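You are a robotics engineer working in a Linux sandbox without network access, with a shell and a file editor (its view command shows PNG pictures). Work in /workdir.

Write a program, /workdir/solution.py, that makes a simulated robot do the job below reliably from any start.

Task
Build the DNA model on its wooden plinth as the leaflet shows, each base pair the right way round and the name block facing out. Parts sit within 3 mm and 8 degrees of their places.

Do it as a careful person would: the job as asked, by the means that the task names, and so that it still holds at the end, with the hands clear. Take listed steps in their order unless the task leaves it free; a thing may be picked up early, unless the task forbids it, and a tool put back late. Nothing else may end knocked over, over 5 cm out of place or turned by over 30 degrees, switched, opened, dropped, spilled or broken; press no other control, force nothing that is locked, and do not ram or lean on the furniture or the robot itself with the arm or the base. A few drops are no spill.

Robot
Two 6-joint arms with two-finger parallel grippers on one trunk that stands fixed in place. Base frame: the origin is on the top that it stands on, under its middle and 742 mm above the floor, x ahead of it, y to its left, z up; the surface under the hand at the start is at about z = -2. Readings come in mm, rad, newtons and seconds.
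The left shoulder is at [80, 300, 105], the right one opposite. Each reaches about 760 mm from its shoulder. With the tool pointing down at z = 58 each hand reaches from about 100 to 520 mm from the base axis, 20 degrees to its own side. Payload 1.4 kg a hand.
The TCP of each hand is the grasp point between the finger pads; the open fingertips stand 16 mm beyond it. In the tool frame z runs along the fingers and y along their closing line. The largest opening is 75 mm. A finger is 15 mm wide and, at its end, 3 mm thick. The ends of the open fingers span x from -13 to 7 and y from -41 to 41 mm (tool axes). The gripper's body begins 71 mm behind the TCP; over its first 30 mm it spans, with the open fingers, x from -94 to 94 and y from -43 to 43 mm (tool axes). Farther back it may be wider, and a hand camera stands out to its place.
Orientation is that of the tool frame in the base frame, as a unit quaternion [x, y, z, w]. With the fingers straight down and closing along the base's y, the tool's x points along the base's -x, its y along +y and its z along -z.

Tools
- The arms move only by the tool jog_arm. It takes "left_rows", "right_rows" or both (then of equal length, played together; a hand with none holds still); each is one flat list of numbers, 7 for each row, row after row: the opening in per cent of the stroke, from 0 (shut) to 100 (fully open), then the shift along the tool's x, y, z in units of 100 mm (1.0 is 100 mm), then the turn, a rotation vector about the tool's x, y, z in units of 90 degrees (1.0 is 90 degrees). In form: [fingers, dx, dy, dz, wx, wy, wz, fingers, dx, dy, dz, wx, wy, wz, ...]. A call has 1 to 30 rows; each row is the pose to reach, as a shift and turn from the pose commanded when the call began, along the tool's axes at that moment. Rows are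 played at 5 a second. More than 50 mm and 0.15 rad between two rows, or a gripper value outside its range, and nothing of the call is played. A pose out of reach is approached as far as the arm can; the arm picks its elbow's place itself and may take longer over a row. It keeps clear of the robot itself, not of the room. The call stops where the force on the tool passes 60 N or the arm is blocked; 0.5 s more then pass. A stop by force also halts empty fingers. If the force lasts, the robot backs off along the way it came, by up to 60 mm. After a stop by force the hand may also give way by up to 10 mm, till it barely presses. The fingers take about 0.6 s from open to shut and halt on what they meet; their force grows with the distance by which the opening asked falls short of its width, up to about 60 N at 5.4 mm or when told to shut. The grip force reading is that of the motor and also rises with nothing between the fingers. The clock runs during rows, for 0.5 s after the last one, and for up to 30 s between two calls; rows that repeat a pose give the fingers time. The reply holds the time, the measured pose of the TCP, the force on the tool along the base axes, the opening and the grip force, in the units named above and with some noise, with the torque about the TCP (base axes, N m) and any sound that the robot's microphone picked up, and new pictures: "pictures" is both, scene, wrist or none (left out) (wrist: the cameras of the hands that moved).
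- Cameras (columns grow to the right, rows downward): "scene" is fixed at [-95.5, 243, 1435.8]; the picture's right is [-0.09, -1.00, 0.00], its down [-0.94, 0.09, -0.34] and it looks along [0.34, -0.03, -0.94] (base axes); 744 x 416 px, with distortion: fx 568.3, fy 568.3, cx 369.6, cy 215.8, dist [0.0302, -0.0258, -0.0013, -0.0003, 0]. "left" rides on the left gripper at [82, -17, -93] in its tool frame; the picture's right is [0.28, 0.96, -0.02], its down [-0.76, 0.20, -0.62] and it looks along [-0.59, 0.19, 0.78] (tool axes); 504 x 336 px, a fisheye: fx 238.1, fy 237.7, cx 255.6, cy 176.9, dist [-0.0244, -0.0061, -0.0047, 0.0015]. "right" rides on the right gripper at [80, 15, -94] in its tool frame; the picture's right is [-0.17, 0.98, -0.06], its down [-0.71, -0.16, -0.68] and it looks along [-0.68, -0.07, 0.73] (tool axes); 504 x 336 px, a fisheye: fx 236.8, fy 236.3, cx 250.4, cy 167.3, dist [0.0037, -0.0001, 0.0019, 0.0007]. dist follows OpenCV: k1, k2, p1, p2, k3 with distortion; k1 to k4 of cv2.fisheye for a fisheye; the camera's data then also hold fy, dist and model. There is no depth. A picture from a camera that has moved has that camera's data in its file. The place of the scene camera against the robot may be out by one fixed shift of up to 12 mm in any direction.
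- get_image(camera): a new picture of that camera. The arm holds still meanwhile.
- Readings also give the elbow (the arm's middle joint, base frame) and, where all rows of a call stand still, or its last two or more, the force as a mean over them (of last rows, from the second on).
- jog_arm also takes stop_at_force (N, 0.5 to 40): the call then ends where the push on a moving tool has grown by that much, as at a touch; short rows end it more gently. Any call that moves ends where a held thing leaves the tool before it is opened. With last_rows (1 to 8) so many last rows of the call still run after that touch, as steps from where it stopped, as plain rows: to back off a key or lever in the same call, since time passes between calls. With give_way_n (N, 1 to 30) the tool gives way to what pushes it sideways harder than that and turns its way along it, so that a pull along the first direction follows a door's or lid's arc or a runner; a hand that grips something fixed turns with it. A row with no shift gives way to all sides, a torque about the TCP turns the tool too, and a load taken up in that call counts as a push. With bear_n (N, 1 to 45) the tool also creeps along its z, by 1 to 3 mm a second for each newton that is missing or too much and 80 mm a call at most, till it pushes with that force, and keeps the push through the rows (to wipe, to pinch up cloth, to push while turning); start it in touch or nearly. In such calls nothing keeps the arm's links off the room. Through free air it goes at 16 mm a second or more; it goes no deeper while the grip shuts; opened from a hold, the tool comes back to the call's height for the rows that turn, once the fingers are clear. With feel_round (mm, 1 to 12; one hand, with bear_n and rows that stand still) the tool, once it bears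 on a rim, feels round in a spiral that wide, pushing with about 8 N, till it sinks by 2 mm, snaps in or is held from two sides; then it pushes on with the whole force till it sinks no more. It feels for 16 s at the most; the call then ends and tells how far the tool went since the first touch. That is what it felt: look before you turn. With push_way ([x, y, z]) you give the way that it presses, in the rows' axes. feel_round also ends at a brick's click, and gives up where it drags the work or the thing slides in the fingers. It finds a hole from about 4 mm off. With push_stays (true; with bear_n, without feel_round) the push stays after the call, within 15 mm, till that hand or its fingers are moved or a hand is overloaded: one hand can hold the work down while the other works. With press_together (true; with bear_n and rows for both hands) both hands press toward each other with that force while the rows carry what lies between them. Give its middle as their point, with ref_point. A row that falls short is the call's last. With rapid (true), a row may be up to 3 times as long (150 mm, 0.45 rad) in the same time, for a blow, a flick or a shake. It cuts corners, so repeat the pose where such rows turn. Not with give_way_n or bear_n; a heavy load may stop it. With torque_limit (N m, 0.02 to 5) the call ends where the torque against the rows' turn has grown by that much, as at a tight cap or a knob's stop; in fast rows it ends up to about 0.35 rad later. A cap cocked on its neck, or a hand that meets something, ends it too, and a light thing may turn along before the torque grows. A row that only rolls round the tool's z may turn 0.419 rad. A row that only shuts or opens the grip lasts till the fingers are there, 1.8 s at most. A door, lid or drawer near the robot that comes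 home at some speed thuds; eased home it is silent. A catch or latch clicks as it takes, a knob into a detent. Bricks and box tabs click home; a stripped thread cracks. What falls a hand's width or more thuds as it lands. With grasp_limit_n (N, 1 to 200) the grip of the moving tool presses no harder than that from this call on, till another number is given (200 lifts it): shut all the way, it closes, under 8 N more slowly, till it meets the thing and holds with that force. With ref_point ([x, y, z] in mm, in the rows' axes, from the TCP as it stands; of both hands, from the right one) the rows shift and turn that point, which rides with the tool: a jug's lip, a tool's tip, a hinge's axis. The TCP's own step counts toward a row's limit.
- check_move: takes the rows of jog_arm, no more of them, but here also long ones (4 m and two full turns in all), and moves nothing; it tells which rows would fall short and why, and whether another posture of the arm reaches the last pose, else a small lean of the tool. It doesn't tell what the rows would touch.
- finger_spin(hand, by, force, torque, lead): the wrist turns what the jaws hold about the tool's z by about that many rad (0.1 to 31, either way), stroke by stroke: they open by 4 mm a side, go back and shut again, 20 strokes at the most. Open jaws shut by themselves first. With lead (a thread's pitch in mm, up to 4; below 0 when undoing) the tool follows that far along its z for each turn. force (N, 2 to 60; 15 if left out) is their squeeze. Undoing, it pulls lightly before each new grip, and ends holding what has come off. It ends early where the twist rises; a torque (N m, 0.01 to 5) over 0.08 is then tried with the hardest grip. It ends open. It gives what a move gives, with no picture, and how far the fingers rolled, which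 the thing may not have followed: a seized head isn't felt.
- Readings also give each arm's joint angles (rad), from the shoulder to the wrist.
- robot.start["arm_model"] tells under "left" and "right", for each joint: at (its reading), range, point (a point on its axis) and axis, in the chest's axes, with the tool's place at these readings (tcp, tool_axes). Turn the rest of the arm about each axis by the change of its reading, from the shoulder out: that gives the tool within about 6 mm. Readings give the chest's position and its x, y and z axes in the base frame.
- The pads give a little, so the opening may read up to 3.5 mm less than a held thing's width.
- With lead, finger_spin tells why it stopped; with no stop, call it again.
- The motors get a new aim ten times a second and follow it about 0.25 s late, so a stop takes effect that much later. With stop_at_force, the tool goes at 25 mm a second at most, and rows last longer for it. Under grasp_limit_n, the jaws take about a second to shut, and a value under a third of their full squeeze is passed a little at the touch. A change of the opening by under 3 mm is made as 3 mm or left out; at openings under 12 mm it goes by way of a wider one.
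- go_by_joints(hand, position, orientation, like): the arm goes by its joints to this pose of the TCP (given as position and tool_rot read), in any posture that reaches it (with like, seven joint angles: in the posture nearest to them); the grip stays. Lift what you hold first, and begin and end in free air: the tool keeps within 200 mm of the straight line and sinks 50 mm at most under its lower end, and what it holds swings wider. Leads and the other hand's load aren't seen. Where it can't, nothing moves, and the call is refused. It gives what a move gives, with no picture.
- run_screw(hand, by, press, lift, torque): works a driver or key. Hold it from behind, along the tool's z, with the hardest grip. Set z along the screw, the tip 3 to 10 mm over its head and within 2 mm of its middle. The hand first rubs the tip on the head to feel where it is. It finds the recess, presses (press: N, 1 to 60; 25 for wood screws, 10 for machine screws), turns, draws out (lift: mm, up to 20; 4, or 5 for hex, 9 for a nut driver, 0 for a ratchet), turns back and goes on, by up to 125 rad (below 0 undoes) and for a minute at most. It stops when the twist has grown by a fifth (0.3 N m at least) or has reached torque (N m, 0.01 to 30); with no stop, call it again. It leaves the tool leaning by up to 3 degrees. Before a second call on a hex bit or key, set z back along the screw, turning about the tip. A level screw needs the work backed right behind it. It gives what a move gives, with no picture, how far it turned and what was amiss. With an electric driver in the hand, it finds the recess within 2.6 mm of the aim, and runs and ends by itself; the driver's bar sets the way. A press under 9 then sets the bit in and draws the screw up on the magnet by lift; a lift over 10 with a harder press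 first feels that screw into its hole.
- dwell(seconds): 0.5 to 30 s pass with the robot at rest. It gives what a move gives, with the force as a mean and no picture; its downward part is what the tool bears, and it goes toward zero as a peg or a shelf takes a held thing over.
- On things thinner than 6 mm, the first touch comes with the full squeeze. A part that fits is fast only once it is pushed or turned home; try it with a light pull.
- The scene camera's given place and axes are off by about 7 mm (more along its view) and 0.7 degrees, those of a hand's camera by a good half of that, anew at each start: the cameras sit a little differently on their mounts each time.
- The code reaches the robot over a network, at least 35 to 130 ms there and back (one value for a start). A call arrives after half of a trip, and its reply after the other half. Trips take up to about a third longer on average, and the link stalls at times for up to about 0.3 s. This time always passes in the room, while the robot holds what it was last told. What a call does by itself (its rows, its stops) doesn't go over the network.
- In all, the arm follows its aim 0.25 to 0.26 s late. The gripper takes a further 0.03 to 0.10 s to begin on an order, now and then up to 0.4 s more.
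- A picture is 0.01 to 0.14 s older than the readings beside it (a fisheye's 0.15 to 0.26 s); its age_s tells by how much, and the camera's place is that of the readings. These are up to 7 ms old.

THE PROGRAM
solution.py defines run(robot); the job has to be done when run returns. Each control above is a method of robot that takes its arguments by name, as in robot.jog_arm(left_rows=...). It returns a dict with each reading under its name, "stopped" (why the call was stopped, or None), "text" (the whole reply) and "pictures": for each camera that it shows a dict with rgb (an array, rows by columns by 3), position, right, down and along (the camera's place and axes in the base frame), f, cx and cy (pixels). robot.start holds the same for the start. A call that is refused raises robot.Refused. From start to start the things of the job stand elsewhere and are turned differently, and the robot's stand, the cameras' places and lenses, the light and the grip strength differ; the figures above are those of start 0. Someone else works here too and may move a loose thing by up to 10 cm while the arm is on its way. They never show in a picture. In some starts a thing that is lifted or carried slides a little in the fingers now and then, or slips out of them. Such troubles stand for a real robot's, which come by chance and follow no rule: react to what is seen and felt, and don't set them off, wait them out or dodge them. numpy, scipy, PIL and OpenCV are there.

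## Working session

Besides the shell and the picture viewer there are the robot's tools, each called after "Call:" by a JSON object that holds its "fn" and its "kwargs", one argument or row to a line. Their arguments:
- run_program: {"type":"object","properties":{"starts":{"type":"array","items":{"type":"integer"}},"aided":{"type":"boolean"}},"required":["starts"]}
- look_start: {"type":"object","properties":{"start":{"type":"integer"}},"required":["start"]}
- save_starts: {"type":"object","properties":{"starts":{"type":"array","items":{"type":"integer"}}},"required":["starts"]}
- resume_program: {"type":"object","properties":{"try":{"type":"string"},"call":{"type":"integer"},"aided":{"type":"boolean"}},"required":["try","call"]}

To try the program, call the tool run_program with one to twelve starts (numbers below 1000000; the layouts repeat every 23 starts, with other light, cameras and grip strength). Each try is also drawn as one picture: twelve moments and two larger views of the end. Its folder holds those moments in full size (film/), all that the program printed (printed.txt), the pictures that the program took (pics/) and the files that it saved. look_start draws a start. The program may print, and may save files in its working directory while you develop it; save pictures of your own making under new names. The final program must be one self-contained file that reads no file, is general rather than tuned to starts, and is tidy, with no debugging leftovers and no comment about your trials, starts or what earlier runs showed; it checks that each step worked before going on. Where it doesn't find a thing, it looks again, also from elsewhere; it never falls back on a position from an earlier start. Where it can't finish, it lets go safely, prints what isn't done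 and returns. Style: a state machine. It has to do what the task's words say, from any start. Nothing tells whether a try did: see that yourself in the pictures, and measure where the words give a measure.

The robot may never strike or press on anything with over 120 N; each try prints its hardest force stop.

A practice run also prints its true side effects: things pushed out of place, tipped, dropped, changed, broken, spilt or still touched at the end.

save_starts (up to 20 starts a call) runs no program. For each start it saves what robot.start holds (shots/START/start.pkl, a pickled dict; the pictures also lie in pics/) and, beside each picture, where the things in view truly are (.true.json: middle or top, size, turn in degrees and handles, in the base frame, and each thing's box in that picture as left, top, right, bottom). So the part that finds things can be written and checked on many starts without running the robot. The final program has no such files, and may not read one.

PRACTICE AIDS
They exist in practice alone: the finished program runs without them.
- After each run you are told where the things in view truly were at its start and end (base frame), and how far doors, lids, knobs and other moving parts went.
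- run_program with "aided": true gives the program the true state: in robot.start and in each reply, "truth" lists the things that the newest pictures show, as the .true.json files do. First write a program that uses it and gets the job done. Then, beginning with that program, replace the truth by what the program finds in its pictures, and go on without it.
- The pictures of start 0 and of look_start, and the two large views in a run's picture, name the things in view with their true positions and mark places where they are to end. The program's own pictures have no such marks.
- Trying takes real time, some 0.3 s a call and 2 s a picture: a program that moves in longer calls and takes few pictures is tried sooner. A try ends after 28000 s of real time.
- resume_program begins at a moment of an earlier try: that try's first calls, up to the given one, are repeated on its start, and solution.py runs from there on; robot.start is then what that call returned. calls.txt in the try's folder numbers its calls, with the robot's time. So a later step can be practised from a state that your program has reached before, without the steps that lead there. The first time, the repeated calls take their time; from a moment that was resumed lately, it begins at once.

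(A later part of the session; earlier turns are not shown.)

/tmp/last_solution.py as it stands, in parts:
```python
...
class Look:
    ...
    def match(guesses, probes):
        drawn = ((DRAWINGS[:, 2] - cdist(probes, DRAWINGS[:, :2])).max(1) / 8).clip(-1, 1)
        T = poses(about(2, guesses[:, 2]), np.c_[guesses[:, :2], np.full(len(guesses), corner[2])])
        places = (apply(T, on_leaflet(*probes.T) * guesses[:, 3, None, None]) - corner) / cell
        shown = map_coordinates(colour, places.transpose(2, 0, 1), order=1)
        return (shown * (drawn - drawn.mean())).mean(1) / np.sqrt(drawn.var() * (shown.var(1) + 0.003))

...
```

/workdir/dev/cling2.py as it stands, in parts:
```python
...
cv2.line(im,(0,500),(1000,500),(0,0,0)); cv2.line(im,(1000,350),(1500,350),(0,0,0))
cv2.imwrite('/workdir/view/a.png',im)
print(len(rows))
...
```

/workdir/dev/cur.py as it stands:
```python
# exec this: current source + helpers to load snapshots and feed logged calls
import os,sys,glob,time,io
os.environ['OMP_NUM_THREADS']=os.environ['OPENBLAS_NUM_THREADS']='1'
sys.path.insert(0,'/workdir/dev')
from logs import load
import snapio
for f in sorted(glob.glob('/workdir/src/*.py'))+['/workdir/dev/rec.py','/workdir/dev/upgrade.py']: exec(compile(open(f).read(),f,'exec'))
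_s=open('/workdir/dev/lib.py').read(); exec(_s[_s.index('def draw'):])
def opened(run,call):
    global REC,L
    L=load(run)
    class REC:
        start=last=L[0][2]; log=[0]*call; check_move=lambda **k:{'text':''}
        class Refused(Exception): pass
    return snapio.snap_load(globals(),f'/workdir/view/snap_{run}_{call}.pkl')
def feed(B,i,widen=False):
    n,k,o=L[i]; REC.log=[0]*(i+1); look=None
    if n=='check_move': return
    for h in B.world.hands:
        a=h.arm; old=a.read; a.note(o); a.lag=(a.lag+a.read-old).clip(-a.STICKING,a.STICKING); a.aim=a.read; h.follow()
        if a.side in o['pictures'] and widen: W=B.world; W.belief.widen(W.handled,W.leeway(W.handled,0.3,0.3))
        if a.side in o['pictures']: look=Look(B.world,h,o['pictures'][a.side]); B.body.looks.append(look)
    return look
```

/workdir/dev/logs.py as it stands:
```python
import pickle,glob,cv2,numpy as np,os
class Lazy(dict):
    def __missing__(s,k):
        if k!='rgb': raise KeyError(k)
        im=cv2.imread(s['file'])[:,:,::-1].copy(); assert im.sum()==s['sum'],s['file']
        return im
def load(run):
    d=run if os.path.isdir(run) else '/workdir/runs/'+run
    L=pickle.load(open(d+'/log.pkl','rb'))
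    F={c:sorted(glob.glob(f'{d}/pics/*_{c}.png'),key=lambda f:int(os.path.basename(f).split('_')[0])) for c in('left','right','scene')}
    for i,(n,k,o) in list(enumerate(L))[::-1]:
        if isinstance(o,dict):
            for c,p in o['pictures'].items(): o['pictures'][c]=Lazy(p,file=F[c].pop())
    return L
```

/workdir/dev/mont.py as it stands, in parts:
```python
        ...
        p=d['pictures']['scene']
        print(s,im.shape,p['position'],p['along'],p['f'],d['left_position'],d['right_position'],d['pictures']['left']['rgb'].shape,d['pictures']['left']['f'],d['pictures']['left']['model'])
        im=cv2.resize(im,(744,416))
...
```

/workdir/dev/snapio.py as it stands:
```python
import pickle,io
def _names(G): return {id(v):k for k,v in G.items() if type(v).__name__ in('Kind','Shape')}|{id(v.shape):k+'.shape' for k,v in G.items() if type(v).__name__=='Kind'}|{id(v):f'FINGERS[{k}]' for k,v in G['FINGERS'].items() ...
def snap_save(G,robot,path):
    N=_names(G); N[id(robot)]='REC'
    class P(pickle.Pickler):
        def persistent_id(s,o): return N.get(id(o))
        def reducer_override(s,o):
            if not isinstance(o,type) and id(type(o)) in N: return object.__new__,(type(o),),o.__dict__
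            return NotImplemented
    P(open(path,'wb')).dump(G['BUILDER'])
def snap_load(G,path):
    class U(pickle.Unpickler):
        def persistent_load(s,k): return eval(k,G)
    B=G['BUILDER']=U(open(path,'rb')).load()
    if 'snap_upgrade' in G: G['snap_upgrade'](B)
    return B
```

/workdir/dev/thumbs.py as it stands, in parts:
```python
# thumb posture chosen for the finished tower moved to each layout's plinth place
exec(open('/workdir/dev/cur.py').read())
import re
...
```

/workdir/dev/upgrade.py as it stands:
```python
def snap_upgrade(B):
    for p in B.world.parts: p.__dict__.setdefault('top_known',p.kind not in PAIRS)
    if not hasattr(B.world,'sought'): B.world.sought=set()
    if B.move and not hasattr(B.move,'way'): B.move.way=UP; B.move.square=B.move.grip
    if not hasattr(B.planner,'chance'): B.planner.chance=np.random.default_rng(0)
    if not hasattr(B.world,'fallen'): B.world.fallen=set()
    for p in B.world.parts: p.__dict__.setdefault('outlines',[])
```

```bash
cd /workdir; cat > /tmp/t11.py <<'E'
exec(open('/workdir/dev/cur.py').read())
L=load('060_start346'); ims=[]
for i in range(340,404):
    n,k,o=L[i]
    if n=='check_move' or not isinstance(o,dict): continue
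    t=o.get('truth')
    tops=''
    if t:
        try:
            zs=sorted([(round((x.get('middle') or x.get('top'))[2]),x['name']) for x in t])[-3:]
            tops=str(zs)
        except Exception as e: tops=str(t)[:200]
    print(i,n,[s for s in k if s.endswith('rows')],np.round(o['left_position']),np.round(o['right_position']),o['stopped'],tops)
    for c,p in o['pictures'].items():
        im=np.ascontiguousarray(p['rgb'][...,::-1]); im=cv2.resize(im,None,fx=.62,fy=.62,interpolation=cv2.INTER_AREA); cv2.putText(im,f'{i}{c[0]}',(2,14),0,.5,(0,255,255),1); ims.append(im)
print(len(ims)); ims+=[ims[0]*0]*(-len(ims)%5)
cv2.imwrite('view/a.png',np.vstack([np.hstack(ims[i:i+5]) for i in range(0,len(ims),5)]))
E
python /tmp/t11.py | cut -c1-260
```

```text
340 jog_arm ['left_rows'] [117. 108.  57.] [ 169. -431.  159.] None [{'name': 'model plinth', 'centre': [246.0, 223.0, 28.0], 'size': [150.0, 150.0, 57.0], 'yaw': -95.0, 'tilt': 0, 'foot_top_z': [0.0, 57.0]}, {'name': 'name block', 'centre': [189.0, 229.0, 33.
342 jog_arm ['left_rows'] [214. -14.  55.] [ 169. -431.  159.] None [{'name': 'model plinth', 'centre': [246.0, 223.0, 28.0], 'size': [150.0, 150.0, 57.0], 'yaw': -95.0, 'tilt': 0, 'foot_top_z': [0.0, 57.0]}, {'name': 'name block', 'centre': [189.0, 229.0, 33.
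343 jog_arm ['left_rows'] [218. -16.  21.] [ 169. -431.  159.] None [{'name': 'model plinth', 'centre': [246.0, 223.0, 28.0], 'size': [150.0, 150.0, 57.0], 'yaw': -95.0, 'tilt': 0, 'foot_top_z': [0.0, 57.0]}, {'name': 'name block', 'centre': [189.0, 229.0, 33.
344 jog_arm ['left_rows'] [218. -16.  22.] [ 169. -431.  159.] None [{'name': 'model plinth', 'centre': [246.0, 223.0, 28.0], 'size': [150.0, 150.0, 57.0], 'yaw': -95.0, 'tilt': 0, 'foot_top_z': [0.0, 57.0]}, {'name': 'name block', 'centre': [189.0, 229.0, 33.
345 jog_arm ['left_rows'] [218. -16.  22.] [ 169. -431.  159.] None [{'name': 'model plinth', 'centre': [246.0, 223.0, 28.0], 'size': [150.0, 150.0, 57.0], 'yaw': -95.0, 'tilt': 0, 'foot_top_z': [0.0, 57.0]}, {'name': 'name block', 'centre': [189.0, 229.0, 33.
346 jog_arm ['left_rows'] [218. -14.  49.] [ 169. -431.  159.] None [{'name': 'model plinth', 'centre': [246.0, 223.0, 28.0], 'size': [150.0, 150.0, 57.0], 'yaw': -95.0, 'tilt': 0, 'foot_top_z': [0.0, 57.0]}, {'name': 'name block', 'centre': [189.0, 229.0, 33.
348 jog_arm ['left_rows'] [216. -12.  60.] [ 169. -431.  159.] None [{'name': 'model plinth', 'centre': [246.0, 223.0, 28.0], 'size': [150.0, 150.0, 57.0], 'yaw': -95.0, 'tilt': 0, 'foot_top_z': [0.0, 57.0]}, {'name': 'name block', 'centre': [189.0, 229.0, 33.
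349 jog_arm ['left_rows'] [214. -13.  28.] [ 169. -431.  159.] None [{'name': 'model plinth', 'centre': [246.0, 223.0, 28.0], 'size': [150.0, 150.0, 57.0], 'yaw': -95.0, 'tilt': 0, 'foot_top_z': [0.0, 57.0]}, {'name': 'name block', 'centre': [189.0, 229.0, 33.
350 jog_arm ['left_rows'] [214. -13.  27.] [ 169. -431.  159.] None [{'name': 'model plinth', 'centre': [246.0, 223.0, 28.0], 'size': [150.0, 150.0, 57.0], 'yaw': -95.0, 'tilt': 0, 'foot_top_z': [0.0, 57.0]}, {'name': 'name block', 'centre': [189.0, 229.0, 33.
351 jog_arm ['left_rows'] [216. -11.  61.] [ 169. -431.  159.] None [{'name': 'model plinth', 'centre': [246.0, 223.0, 28.0], 'size': [150.0, 150.0, 57.0], 'yaw': -95.0, 'tilt': 0, 'foot_top_z': [0.0, 57.0]}, {'name': 'name block', 'centre': [189.0, 229.0, 33.
353 jog_arm ['left_rows'] [242. 222. 281.] [ 169. -431.  159.] None [{'name': 'model plinth', 'centre': [246.0, 223.0, 28.0], 'size': [150.0, 150.0, 57.0], 'yaw': -95.0, 'tilt': 0, 'foot_top_z': [0.0, 57.0]}, {'name': 'name block', 'centre': [189.0, 229.0, 33.
354 jog_arm ['left_rows'] [246. 220. 263.] [ 169. -431.  159.] None [{'name': 'model plinth', 'centre': [246.0, 223.0, 28.0], 'size': [150.0, 150.0, 57.0], 'yaw': -95.0, 'tilt': 0, 'foot_top_z': [0.0, 57.0]}, {'name': 'name block', 'centre': [189.0, 229.0, 33.
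355 jog_arm ['left_rows'] [244. 220. 262.] [ 169. -431.  159.] None [{'name': 'model plinth', 'centre': [246.0, 223.0, 28.0], 'size': [150.0, 150.0, 57.0], 'yaw': -95.0, 'tilt': 0, 'foot_top_z': [0.0, 57.0]}, {'name': 'name block', 'centre': [189.0, 229.0, 33.
356 jog_arm ['left_rows'] [244. 220. 258.] [ 169. -431.  159.] None [{'name': 'model plinth', 'centre': [246.0, 223.0, 28.0], 'size': [150.0, 150.0, 57.0], 'yaw': -95.0, 'tilt': 0, 'foot_top_z': [0.0, 57.0]}, {'name': 'name block', 'centre': [189.0, 229.0, 33.
357 jog_arm ['left_rows'] [244. 220. 250.] [ 169. -431.  159.] None [{'name': 'model plinth', 'centre': [246.0, 223.0, 28.0], 'size': [150.0, 150.0, 57.0], 'yaw': -95.0, 'tilt': 0, 'foot_top_z': [0.0, 57.0]}, {'name': 'name block', 'centre': [189.0, 229.0, 33.
358 jog_arm ['left_rows'] [244. 220. 244.] [ 169. -431.  159.] None [{'name': 'model plinth', 'centre': [246.0, 223.0, 28.0], 'size': [150.0, 150.0, 57.0], 'yaw': -95.0, 'tilt': 0, 'foot_top_z': [0.0, 57.0]}, {'name': 'name block', 'centre': [189.0, 229.0, 33.
359 jog_arm ['left_rows'] [244. 220. 244.] [ 169. -431.  159.] None [{'name': 'model plinth', 'centre': [246.0, 223.0, 28.0], 'size': [150.0, 150.0, 57.0], 'yaw': -95.0, 'tilt': 0, 'foot_top_z': [0.0, 57.0]}, {'name': 'name block', 'centre': [189.0, 229.0, 33.
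360 jog_arm ['left_rows'] [244. 220. 247.] [ 169. -431.  159.] None [{'name': 'model plinth', 'centre': [246.0, 223.0, 28.0], 'size': [150.0, 150.0, 57.0], 'yaw': -95.0, 'tilt': 0, 'foot_top_z': [0.0, 57.0]}, {'name': 'name block', 'centre': [189.0, 229.0, 33.
361 jog_arm ['left_rows'] [244. 220. 248.] [ 169. -431.  159.] None [{'name': 'model plinth', 'centre': [246.0, 223.0, 28.0], 'size': [150.0, 150.0, 57.0], 'yaw': -95.0, 'tilt': 0, 'foot_top_z': [0.0, 57.0]}, {'name': 'name block', 'centre': [189.0, 229.0, 33.
362 jog_arm ['left_rows'] [244. 220. 248.] [ 169. -431.  159.] None [{'name': 'model plinth', 'centre': [246.0, 223.0, 28.0], 'size': [150.0, 150.0, 57.0], 'yaw': -95.0, 'tilt': 0, 'foot_top_z': [0.0, 57.0]}, {'name': 'name block', 'centre': [189.0, 229.0, 33.
363 jog_arm ['left_rows'] [244. 219. 248.] [ 169. -431.  159.] None [{'name': 'model plinth', 'centre': [246.0, 223.0, 28.0], 'size': [150.0, 150.0, 57.0], 'yaw': -95.0, 'tilt': 0, 'foot_top_z': [0.0, 57.0]}, {'name': 'name block', 'centre': [189.0, 229.0, 33.
364 jog_arm ['left_rows'] [245. 221. 274.] [ 169. -431.  159.] None [{'name': 'model plinth', 'centre': [246.0, 223.0, 28.0], 'size': [150.0, 150.0, 57.0], 'yaw': -95.0, 'tilt': 0, 'foot_top_z': [0.0, 57.0]}, {'name': 'name block', 'centre': [189.0, 229.0, 33.
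366 jog_arm ['left_rows'] [168. 431. 161.] [ 169. -431.  159.] None [{'name': 'model plinth', 'centre': [246.0, 223.0, 28.0], 'size': [150.0, 150.0, 57.0], 'yaw': -95.0, 'tilt': 0, 'foot_top_z': [0.0, 57.0]}, {'name': 'name block', 'centre': [189.0, 229.0, 33.
368 jog_arm ['right_rows'] [168. 431. 161.] [ 142. -220.   59.] None [{'name': 'model plinth', 'centre': [246.0, 223.0, 28.0], 'size': [150.0, 150.0, 57.0], 'yaw': -95.0, 'tilt': 0, 'foot_top_z': [0.0, 57.0]}, {'name': 'name block', 'centre': [189.0, 229.0, 33
369 jog_arm ['right_rows'] [168. 431. 161.] [ 138. -218.   24.] None [{'name': 'model plinth', 'centre': [246.0, 223.0, 28.0], 'size': [150.0, 150.0, 57.0], 'yaw': -95.0, 'tilt': 0, 'foot_top_z': [0.0, 57.0]}, {'name': 'name block', 'centre': [189.0, 229.0, 33
370 jog_arm ['right_rows'] [168. 431. 161.] [ 138. -218.   24.] None [{'name': 'model plinth', 'centre': [246.0, 223.0, 28.0], 'size': [150.0, 150.0, 57.0], 'yaw': -95.0, 'tilt': 0, 'foot_top_z': [0.0, 57.0]}, {'name': 'name block', 'centre': [189.0, 229.0, 33
371 jog_arm ['right_rows'] [168. 431. 161.] [ 138. -219.   58.] None [{'name': 'model plinth', 'centre': [246.0, 223.0, 28.0], 'size': [150.0, 150.0, 57.0], 'yaw': -95.0, 'tilt': 0, 'foot_top_z': [0.0, 57.0]}, {'name': 'name block', 'centre': [189.0, 229.0, 33
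373 jog_arm ['right_rows'] [168. 431. 161.] [ 256. -106.  120.] None [{'name': 'model plinth', 'centre': [246.0, 223.0, 28.0], 'size': [150.0, 150.0, 57.0], 'yaw': -95.0, 'tilt': 0, 'foot_top_z': [0.0, 57.0]}, {'name': 'name block', 'centre': [189.0, 229.0, 33
375 jog_arm ['left_rows'] [260.   5. 190.] [ 256. -106.  120.] None [{'name': 'model plinth', 'centre': [246.0, 223.0, 28.0], 'size': [150.0, 150.0, 57.0], 'yaw': -95.0, 'tilt': 0, 'foot_top_z': [0.0, 57.0]}, {'name': 'name block', 'centre': [189.0, 229.0, 33.
377 jog_arm ['left_rows'] [169. 431. 162.] [ 256. -106.  120.] None [{'name': 'model plinth', 'centre': [246.0, 223.0, 28.0], 'size': [150.0, 150.0, 57.0], 'yaw': -95.0, 'tilt': 0, 'foot_top_z': [0.0, 57.0]}, {'name': 'name block', 'centre': [189.0, 229.0, 33.
379 jog_arm ['right_rows'] [169. 432. 162.] [239. -24.  56.] None [{'name': 'model plinth', 'centre': [246.0, 223.0, 28.0], 'size': [150.0, 150.0, 57.0], 'yaw': -95.0, 'tilt': 0, 'foot_top_z': [0.0, 57.0]}, {'name': 'name block', 'centre': [189.0, 229.0, 33.0]
380 jog_arm ['right_rows'] [169. 432. 162.] [238. -23.  23.] None [{'name': 'model plinth', 'centre': [246.0, 223.0, 28.0], 'size': [150.0, 150.0, 57.0], 'yaw': -95.0, 'tilt': 0, 'foot_top_z': [0.0, 57.0]}, {'name': 'name block', 'centre': [189.0, 229.0, 33.0]
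381 jog_arm ['right_rows'] [169. 432. 162.] [238. -24.  24.] None [{'name': 'model plinth', 'centre': [246.0, 223.0, 28.0], 'size': [150.0, 150.0, 57.0], 'yaw': -95.0, 'tilt': 0, 'foot_top_z': [0.0, 57.0]}, {'name': 'name block', 'centre': [189.0, 229.0, 33.0]
382 jog_arm ['right_rows'] [169. 432. 162.] [238. -24.  24.] None [{'name': 'model plinth', 'centre': [246.0, 223.0, 28.0], 'size': [150.0, 150.0, 57.0], 'yaw': -95.0, 'tilt': 0, 'foot_top_z': [0.0, 57.0]}, {'name': 'name block', 'centre': [189.0, 229.0, 33.0]
383 jog_arm ['right_rows'] [169. 432. 162.] [239. -26.  51.] None [{'name': 'model plinth', 'centre': [246.0, 223.0, 28.0], 'size': [150.0, 150.0, 57.0], 'yaw': -95.0, 'tilt': 0, 'foot_top_z': [0.0, 57.0]}, {'name': 'name block', 'centre': [189.0, 229.0, 33.0]
385 jog_arm ['right_rows'] [169. 432. 162.] [ 168. -429.  158.] None [{'name': 'model plinth', 'centre': [246.0, 223.0, 28.0], 'size': [150.0, 150.0, 57.0], 'yaw': -95.0, 'tilt': 0, 'foot_top_z': [0.0, 57.0]}, {'name': 'name block', 'centre': [189.0, 229.0, 33
387 jog_arm ['left_rows'] [238. -32.  64.] [ 168. -430.  158.] None [{'name': 'model plinth', 'centre': [246.0, 223.0, 28.0], 'size': [150.0, 150.0, 57.0], 'yaw': -95.0, 'tilt': 0, 'foot_top_z': [0.0, 57.0]}, {'name': 'name block', 'centre': [189.0, 229.0, 33.
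388 jog_arm ['left_rows'] [237. -32.  29.] [ 168. -430.  158.] None [{'name': 'model plinth', 'centre': [246.0, 223.0, 28.0], 'size': [150.0, 150.0, 57.0], 'yaw': -95.0, 'tilt': 0, 'foot_top_z': [0.0, 57.0]}, {'name': 'name block', 'centre': [189.0, 229.0, 33.
389 jog_arm ['left_rows'] [236. -32.  28.] [ 168. -430.  158.] None [{'name': 'model plinth', 'centre': [246.0, 223.0, 28.0], 'size': [150.0, 150.0, 57.0], 'yaw': -95.0, 'tilt': 0, 'foot_top_z': [0.0, 57.0]}, {'name': 'name block', 'centre': [189.0, 229.0, 33.
390 jog_arm ['left_rows'] [238. -30.  61.] [ 168. -430.  158.] None [{'name': 'model plinth', 'centre': [246.0, 223.0, 28.0], 'size': [150.0, 150.0, 57.0], 'yaw': -95.0, 'tilt': 0, 'foot_top_z': [0.0, 57.0]}, {'name': 'name block', 'centre': [189.0, 229.0, 33.
392 jog_arm ['left_rows'] [249.  23. 196.] [ 168. -430.  158.] stopped in row 10 (left hand): the held thing left the tool; the commanded pose is now the measured one [{'name': 'model plinth', 'centre': [246.0, 223.0, 28.0], 'size': [150.0, 150.0, 57.0], 'yaw'
393 jog_arm ['left_rows'] [249.  23. 196.] [ 169. -430.  158.] None [{'name': 'model plinth', 'centre': [246.0, 223.0, 28.0], 'size': [150.0, 150.0, 57.0], 'yaw': -95.0, 'tilt': 0, 'foot_top_z': [0.0, 57.0]}, {'name': 'name block', 'centre': [189.0, 229.0, 33.
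394 jog_arm ['left_rows'] [249.  23. 228.] [ 169. -430.  158.] None [{'name': 'model plinth', 'centre': [246.0, 223.0, 28.0], 'size': [150.0, 150.0, 57.0], 'yaw': -95.0, 'tilt': 0, 'foot_top_z': [0.0, 57.0]}, {'name': 'name block', 'centre': [189.0, 229.0, 33.
395 go_by_joints [] [249.  23. 228.] [ 169. -430.  158.] None [{'name': 'model plinth', 'centre': [246.0, 223.0, 28.0], 'size': [150.0, 150.0, 57.0], 'yaw': -95.0, 'tilt': 0, 'foot_top_z': [0.0, 57.0]}, {'name': 'name block', 'centre': [189.0, 229.0, 33.0], 's
397 jog_arm ['left_rows'] [170. 429. 162.] [ 169. -430.  158.] None [{'name': 'model plinth', 'centre': [246.0, 223.0, 28.0], 'size': [150.0, 150.0, 57.0], 'yaw': -95.0, 'tilt': 0, 'foot_top_z': [0.0, 57.0]}, {'name': 'name block', 'centre': [189.0, 229.0, 33.
399 jog_arm ['right_rows'] [170. 429. 161.] [247.  27.  89.] None [{'name': 'model plinth', 'centre': [246.0, 223.0, 28.0], 'size': [150.0, 150.0, 57.0], 'yaw': -95.0, 'tilt': 0, 'foot_top_z': [0.0, 57.0]}, {'name': 'name block', 'centre': [189.0, 229.0, 33.0]
401 jog_arm ['right_rows'] [170. 429. 161.] [273. -51.  90.] None [{'name': 'model plinth', 'centre': [246.0, 223.0, 28.0], 'size': [150.0, 150.0, 57.0], 'yaw': -95.0, 'tilt': 0, 'foot_top_z': [0.0, 57.0]}, {'name': 'name block', 'centre': [189.0, 229.0, 33.0]
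403 jog_arm ['right_rows'] [170. 429. 161.] [310.  62.  69.] None [{'name': 'model plinth', 'centre': [246.0, 223.0, 28.0], 'size': [150.0, 150.0, 57.0], 'yaw': -95.0, 'tilt': 0, 'foot_top_z': [0.0, 57.0]}, {'name': 'name block', 'centre': [189.0, 229.0, 33.0]
24
```

View /workdir/view/a.png

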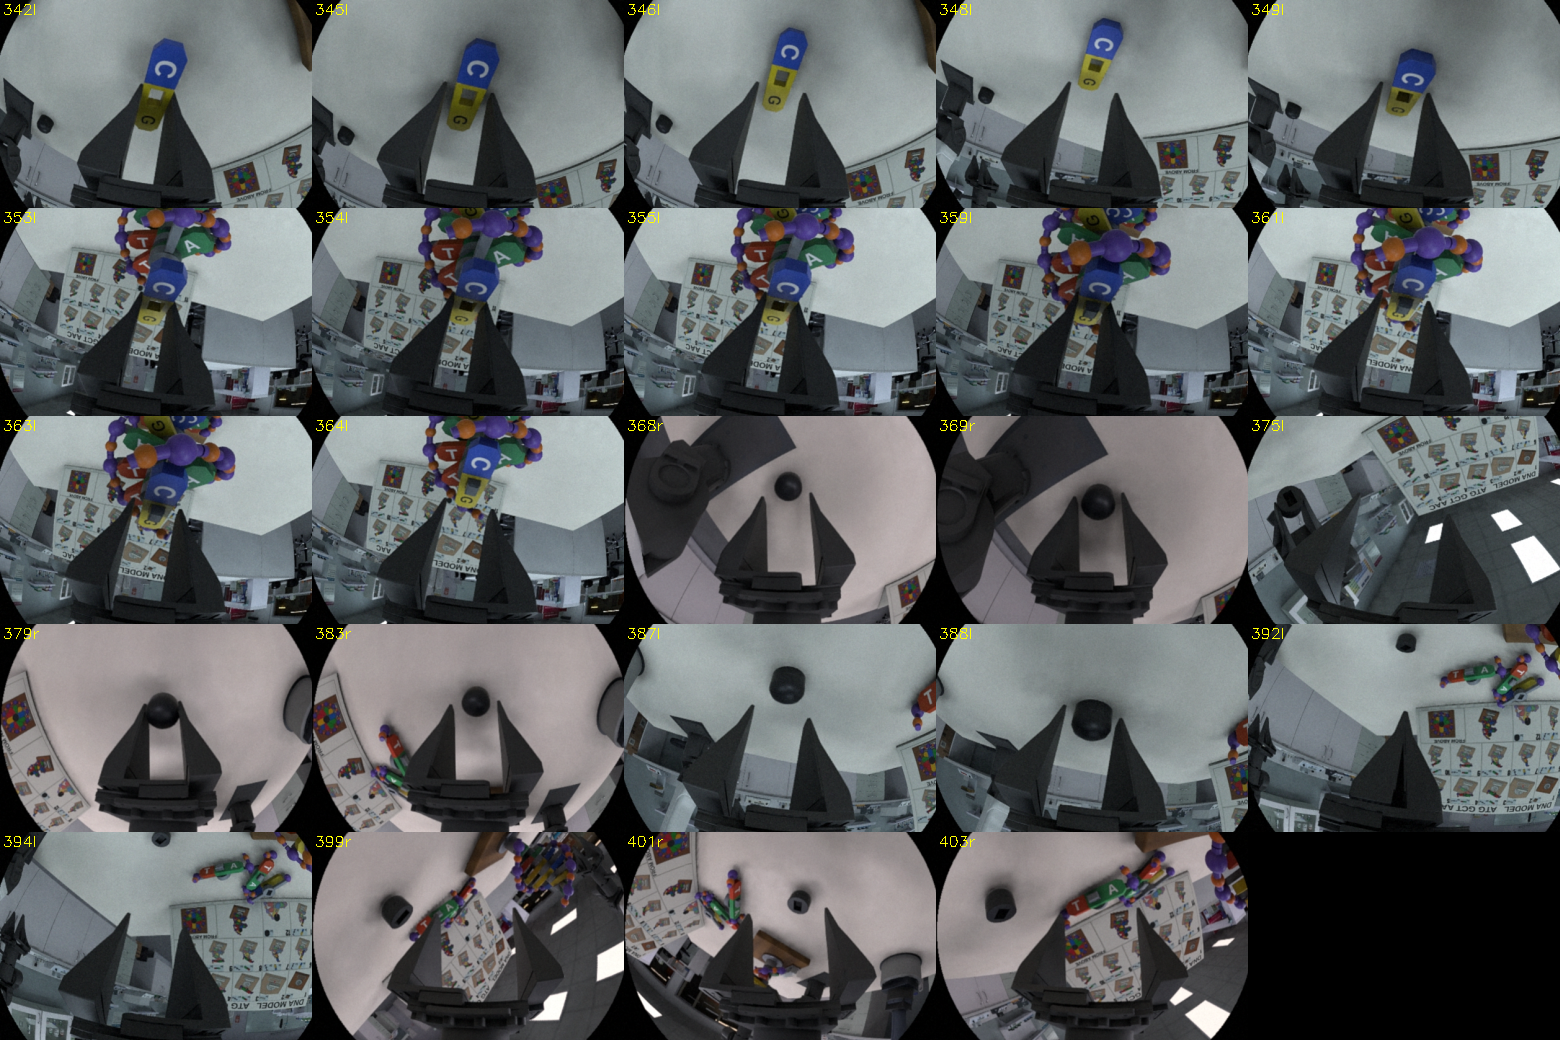

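```bash
cd /workdir; cat > /tmp/t11.py <<'E'
exec(open('/workdir/dev/cur.py').read())
import re
L=load('060_start346'); ims=[]
for i in range(360,390):
    n,k,o=L[i]
    if n=='check_move' or not isinstance(o,dict): continue
    t=o.get('truth')
    snd=[l for l in o['text'].split('\n') if 'sound' in l or 'thud' in l or 'hear' in l]
    print(i,round(o['clock'],1),snd,list(o['pictures']),np.round(o['left_contact_force']),np.round(o['left_elbow']))
    if o['pictures']:
        print('    ',[(x['name'][-8:],[int(c) for c in x['centre']],x['tilt']) for x in t if x['centre'][2]>150 or x['tilt']>1])
E
python /tmp/t11.py | cut -c1-420; sed -n 212,226p runs/060_start346/trace.txt | cut -c1-200
```

```text
360 776.0 [] [] [ 0.  0. -0.] [-18. 343. 345.]
361 777.6 [] ['left'] [ 0.  0. -0.] [-20. 344. 345.]
     [('ase pair', [245, 224, 164], 0), ('ase pair', [246, 224, 204], 0), ('one rung', [246, 224, 163], 0), ('one rung', [246, 224, 203], 0), ('ase pair', [246, 224, 184], 0)]
362 779.7 [] [] [-0.  0.  0.] [-20. 343. 345.]
363 781.3 [] ['left'] [ 0.  0. -1.] [-19. 343. 345.]
     [('ase pair', [245, 224, 164], 0), ('ase pair', [246, 224, 204], 0), ('one rung', [246, 224, 163], 0), ('one rung', [246, 224, 203], 0), ('ase pair', [246, 224, 184], 0)]
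364 783.6 [] ['left'] [-1.  0. -1.] [ -7. 336. 351.]
     [('ase pair', [245, 224, 164], 0), ('ase pair', [246, 224, 204], 0), ('one rung', [246, 224, 163], 0), ('one rung', [246, 224, 203], 0), ('ase pair', [246, 224, 184], 0)]
366 789.2 [] [] [1. 0. 0.] [ 26. 259. 359.]
368 791.9 [] ['right'] [1. 0. 1.] [ 26. 259. 359.]
     [('ase pair', [245, 224, 164], 0), ('ase pair', [246, 224, 204], 0), ('one rung', [246, 224, 163], 0), ('one rung', [246, 224, 203], 0), ('ase pair', [246, 224, 184], 0)]
369 794.4 [] ['right'] [0. 0. 0.] [ 26. 259. 359.]
     [('ase pair', [245, 224, 164], 0), ('ase pair', [246, 224, 204], 0), ('one rung', [246, 224, 163], 0), ('one rung', [246, 224, 203], 0), ('ase pair', [246, 224, 184], 0)]
370 795.8 [] [] [-0.  0.  1.] [ 26. 259. 359.]
371 797.4 [] [] [-0.  0.  1.] [ 26. 259. 359.]
373 804.8 [] [] [-0.  0. -0.] [ 26. 259. 359.]
375 810.0 [] ['left'] [ 0. -0.  0.] [ 61. 293. 369.]
     [('ase pair', [245, 224, 164], 0), ('ase pair', [246, 224, 204], 0), ('one rung', [246, 224, 163], 0), ('one rung', [246, 224, 203], 0), ('ase pair', [246, 224, 184], 0)]
377 816.7 [] [] [ 1. -1.  1.] [ 26. 260. 359.]
379 820.8 [] ['right'] [ 1. -1. -0.] [ 27. 260. 359.]
     [('ase pair', [245, 224, 164], 0), ('ase pair', [246, 224, 204], 0), ('one rung', [246, 224, 163], 0), ('one rung', [246, 224, 203], 0), ('ase pair', [246, 224, 184], 0)]
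380 823.5 [] [] [0. 0. 0.] [ 27. 260. 359.]
381 824.7 [] [] [-1.  0.  0.] [ 27. 260. 359.]
382 826.0 [] [] [0. 0. 1.] [ 27. 260. 359.]
383 827.6 [] ['right'] [0. 1. 0.] [ 27. 260. 359.]
     [('ase pair', [244, 224, 164], 0), ('one rung', [245, 224, 163], 0), ('ase pair', [376, 69, 17], 86)]
385 833.6 [] [] [ 1. -0. -0.] [ 27. 260. 359.]
387 839.9 [] ['left'] [ 0.  0. -0.] [ 91. 246. 366.]
     [('ase pair', [244, 224, 164], 0), ('one rung', [245, 224, 163], 0), ('ase pair', [376, 69, 17], 86)]
388 842.4 [] ['left'] [-0. -1.  0.] [ 97. 236. 363.]
     [('ase pair', [244, 224, 164], 0), ('one rung', [245, 224, 163], 0), ('ase pair', [376, 69, 17], 86)]
389 843.9 [] [] [0. 0. 2.] [ 97. 235. 363.]
  [355] align [-0.79  0.01 18.54] [-0.16  0.36  0.09] F [-0.8 -0.1 -0.9] q 0.66/146 0.77/93
  [357] insert 6.50 [-0.38  0.1   6.11] [-0.09 -0.06 -0.01] F [0.7 0.2 0.5] q 0.66/146 0.77/93
  [358] insert -0.89 [-0.29 -0.05  0.1 ] [-0.17 -0.42 -0.06] F [-0.3  0.5  2.6] q 0.66/146 0.77/93
  [359] insert -3.00 [-0.14 -0.2   0.33] [-0.48 -0.98 -0.07] F [-0.5  0.1  1.2] q 0.47/120 0.82/101
  [361] opened G-C pair 0.12 False 
  [363] opened G-C pair -0.24 True 
  [364] released [-0.5  -0.52  0.41] [-0.04 -0.37 -0.09] [ 0.58 -1.31] F [-0.7  0.4 -0.7] q 0.88/149 0.80/129
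  [364] relay cost 3.17 direct inf ideal 0.54 
[364] t=784 MOVE right cap [ 138. -219.   -2.] -> [240. -20.] w 31.3 lean 15
  [368] approach [ 3.86 -1.68 34.31] F [ 0.1 -0.1 -0.4] q 1.00/66 -!
  [369] approach [-0.08  0.04 -1.18] F [ 0.  -0.7  0.1] q 0.93/72 -!
  [375] slot -62.00 0.98 
  [383] direct cost 2.03 ideal 0.54 
[383] t=828 MOVE left cap [240. -21.  -1.] -> cap w 31.3 lean -25
  [385] route 90 [54. 10. 18. 16.  1.] 
```

```bash
cd /workdir; cat > /tmp/t11.py <<'E'
exec(open('/workdir/dev/cur.py').read())
import re
L=load('060_start346'); ims=[]
for i in (377,379,380,381,382,383,392):
    n,k,o=L[i]
    print(i,[ (a,b) for a,b in o.items() if not re.match('left_|right_|chest|truth|pictures|text',a)], re.findall(r'.{30}(?:thud|sound).{40}',o['text']))
for i in (375,379,383):
    print(i,[(x['name'][:3],*[int(c) for c in x['centre']],int(x['yaw']),x['tilt']) for x in L[i][2]['truth']])
ims=[cv2.resize(np.ascontiguousarray(L[i][2]['pictures']['right']['rgb'][...,::-1]),None,fx=1.5,fy=1.5) for i in (379,383)]
cv2.imwrite('view/a.png',np.hstack(ims))
E
python /tmp/t11.py | cut -c1-700
```

```text
377 [('stopped', None), ('clock', 816.7), ("left joints allow a turn about the tool's z of", [2.269, -2.269])] []
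379 [('stopped', None), ('clock', 820.8), ("right joints allow a turn about the tool's z of", [2.618, -1.571])] []
380 [('stopped', None), ('clock', 823.5), ("right joints allow a turn about the tool's z of", [2.618, -1.571])] []
381 [('stopped', None), ('clock', 824.7), ("right joints allow a turn about the tool's z of", [2.618, -1.571])] []
382 [('stopped', None), ('clock', 826.0), ("right joints allow a turn about the tool's z of", [2.618, -1.571])] []
383 [('stopped', None), ('clock', 827.6), ("right joints allow a turn about the tool's z of", [2.618, -1.571])] []
392 [('stopped', 'stopped in row 10 (left hand): the held thing left the tool; the commanded pose is now the measured one'), ('clock', 848.5), ("left joints allow a turn about the tool's z of", [2.269, -1.92]), ('heard', 'thud'), ('stopped in row 10 (left hand)', 'the held thing left the tool; the commanded pose is now the measured one')] []
375 [('mod', 246, 223, 28, -95, 0), ('nam', 189, 229, 33, -95, 0), ('bac', 246, 223, 63, -115, 0), ('gre', 245, 224, 164, -115, 0), ('bac', 246, 223, 103, -44, 0), ('gre', 246, 224, 204, 137, 0), ('bac', 246, 224, 123, -8, 0), ('yel', 245, 224, 124, -8, 0), ('bac', 246, 224, 163, 65, 0), ('yel', 246, 223, 104, -44, 0), ('bac', 246, 223, 83, -79, 0), ('yel', 245, 224, 144, -151, 0), ('bac', 246, 224, 203, 137, 0), ('gre', 246, 224, 184, 101, 0), ('bac', 246, 224, 143, 29, 0), ('gre', 246, 224, 64, -115, 0)]
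379 [('mod', 246, 223, 28, -95, 0), ('nam', 189, 229, 33, -95, 0), ('bac', 246, 223, 63, -115, 0), ('gre', 245, 224, 164, -115, 0), ('bac', 246, 223, 103, -44, 0), ('gre', 246, 224, 204, 137, 0), ('bac', 246, 224, 123, -8, 0), ('yel', 245, 224, 124, -8, 0), ('bac', 246, 224, 163, 65, 0), ('yel', 246, 223, 104, -44, 0), ('bac', 246, 223, 83, -79, 0), ('yel', 245, 224, 144, -151, 0), ('bac', 246, 224, 203, 137, 0), ('gre', 246, 224, 184, 101, 0), ('bac', 246, 224, 143, 29, 0), ('gre', 246, 224, 64, -115, 0)]
383 [('mod', 246, 223, 28, -95, 0), ('nam', 189, 229, 33, -95, 0), ('bac', 246, 223, 63, -115, 0), ('gre', 244, 224, 164, -113, 0), ('bac', 245, 224, 103, -42, 0), ('gre', 407, 149, 15, -37, 0), ('bac', 245, 224, 123, -5, 0), ('yel', 245, 224, 124, -5, 0), ('bac', 245, 224, 163, 66, 0), ('yel', 245, 223, 104, -42, 0), ('bac', 246, 223, 83, -79, 0), ('yel', 245, 224, 144, -149, 0), ('bac', 407, 149, 14, -36, 0), ('gre', 376, 69, 17, 97, 86), ('bac', 245, 224, 143, 30, 0), ('gre', 245, 224, 64, -115, 0)]
```

View /workdir/view/a.png

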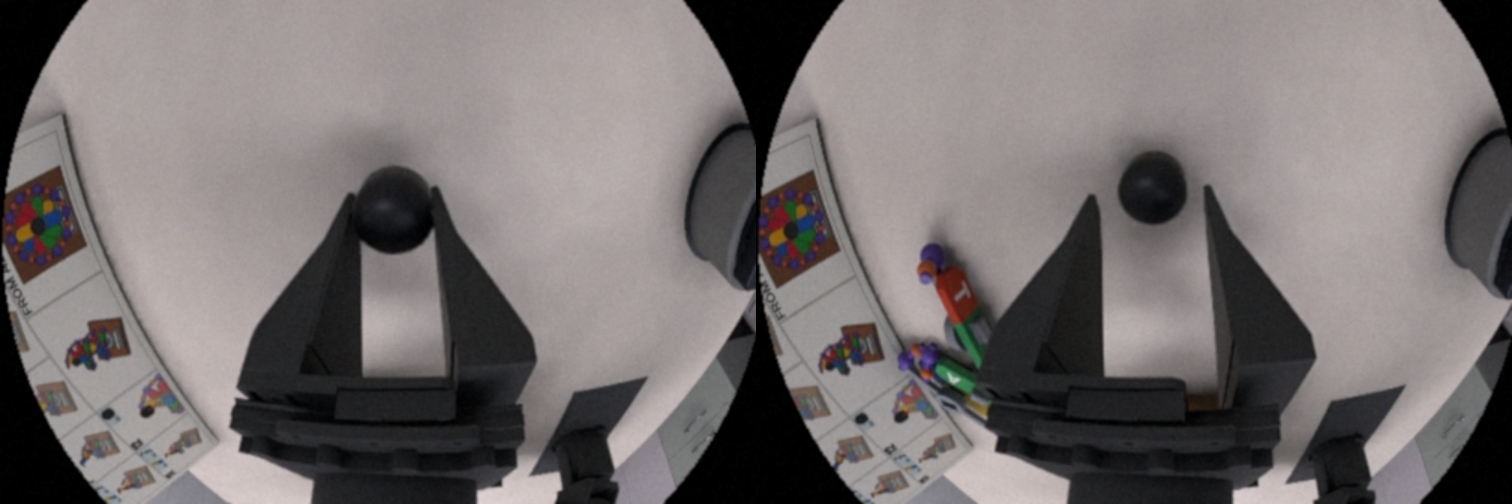

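```bash
cd /workdir; python dev/final.py; cmp solution.py /tmp/final_v7.py && echo same; wc -l solution.py; grep -n -E "DEBUG|truth|open\(|pickle|traceback" solution.py; sed -n 1,40p solution.py
```

```text
undefined set()
2963 lines; long: [] trailing: [] blank3: 0
same
2962 solution.py
1046:        self.cells = cells[self.is_open(cells)]
1105:    def is_open(self, places):
1424:                        and borne and self.world.is_open([place])[0]):
1661:             else world.is_open(cells[..., :2].reshape(-1, 2)).reshape(best.shape))
"""Builds the DNA model: the name block, nine rungs with their base pairs, and the cap.

The parts are found by fitting solid models to the hand cameras' pictures. One Kalman filter holds their
poses, the kit's size, the table's height and the arms' errors, so that each picture also calibrates the arm
that took it. The state machine, Builder, starts with survey and read_leaflet, and then goes round this loop
once for each step of the leaflet:

    choose -> approach -> grasp -> carry -> align -> insert -> release -> tick_off -> choose

A part that no hand can bring to its seat in one go is first set down elsewhere. The cap is pressed home after
its release. A state whose check fails raises a Setback, which leads to recover. The last states are inspect
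and finish.
"""

import copy
import functools
import itertools

import cv2
import numpy as np
from scipy.ndimage import map_coordinates, white_tophat
from scipy.spatial import ConvexHull
from scipy.spatial.distance import cdist
from scipy.spatial.transform import Rotation

# ---------------------------------------------------------------------------
# Geometry (mm and rad; a pose is a 4 x 4 matrix)
# ---------------------------------------------------------------------------

DEG = np.pi / 180
UP = np.array([0.0, 0.0, 1.0])


def unit(v):
    return v / np.maximum(np.linalg.norm(v, axis=-1, keepdims=True), 1e-12)


def wrap(angle, period=2 * np.pi):
    return (angle + period / 2) % period - period / 2
```

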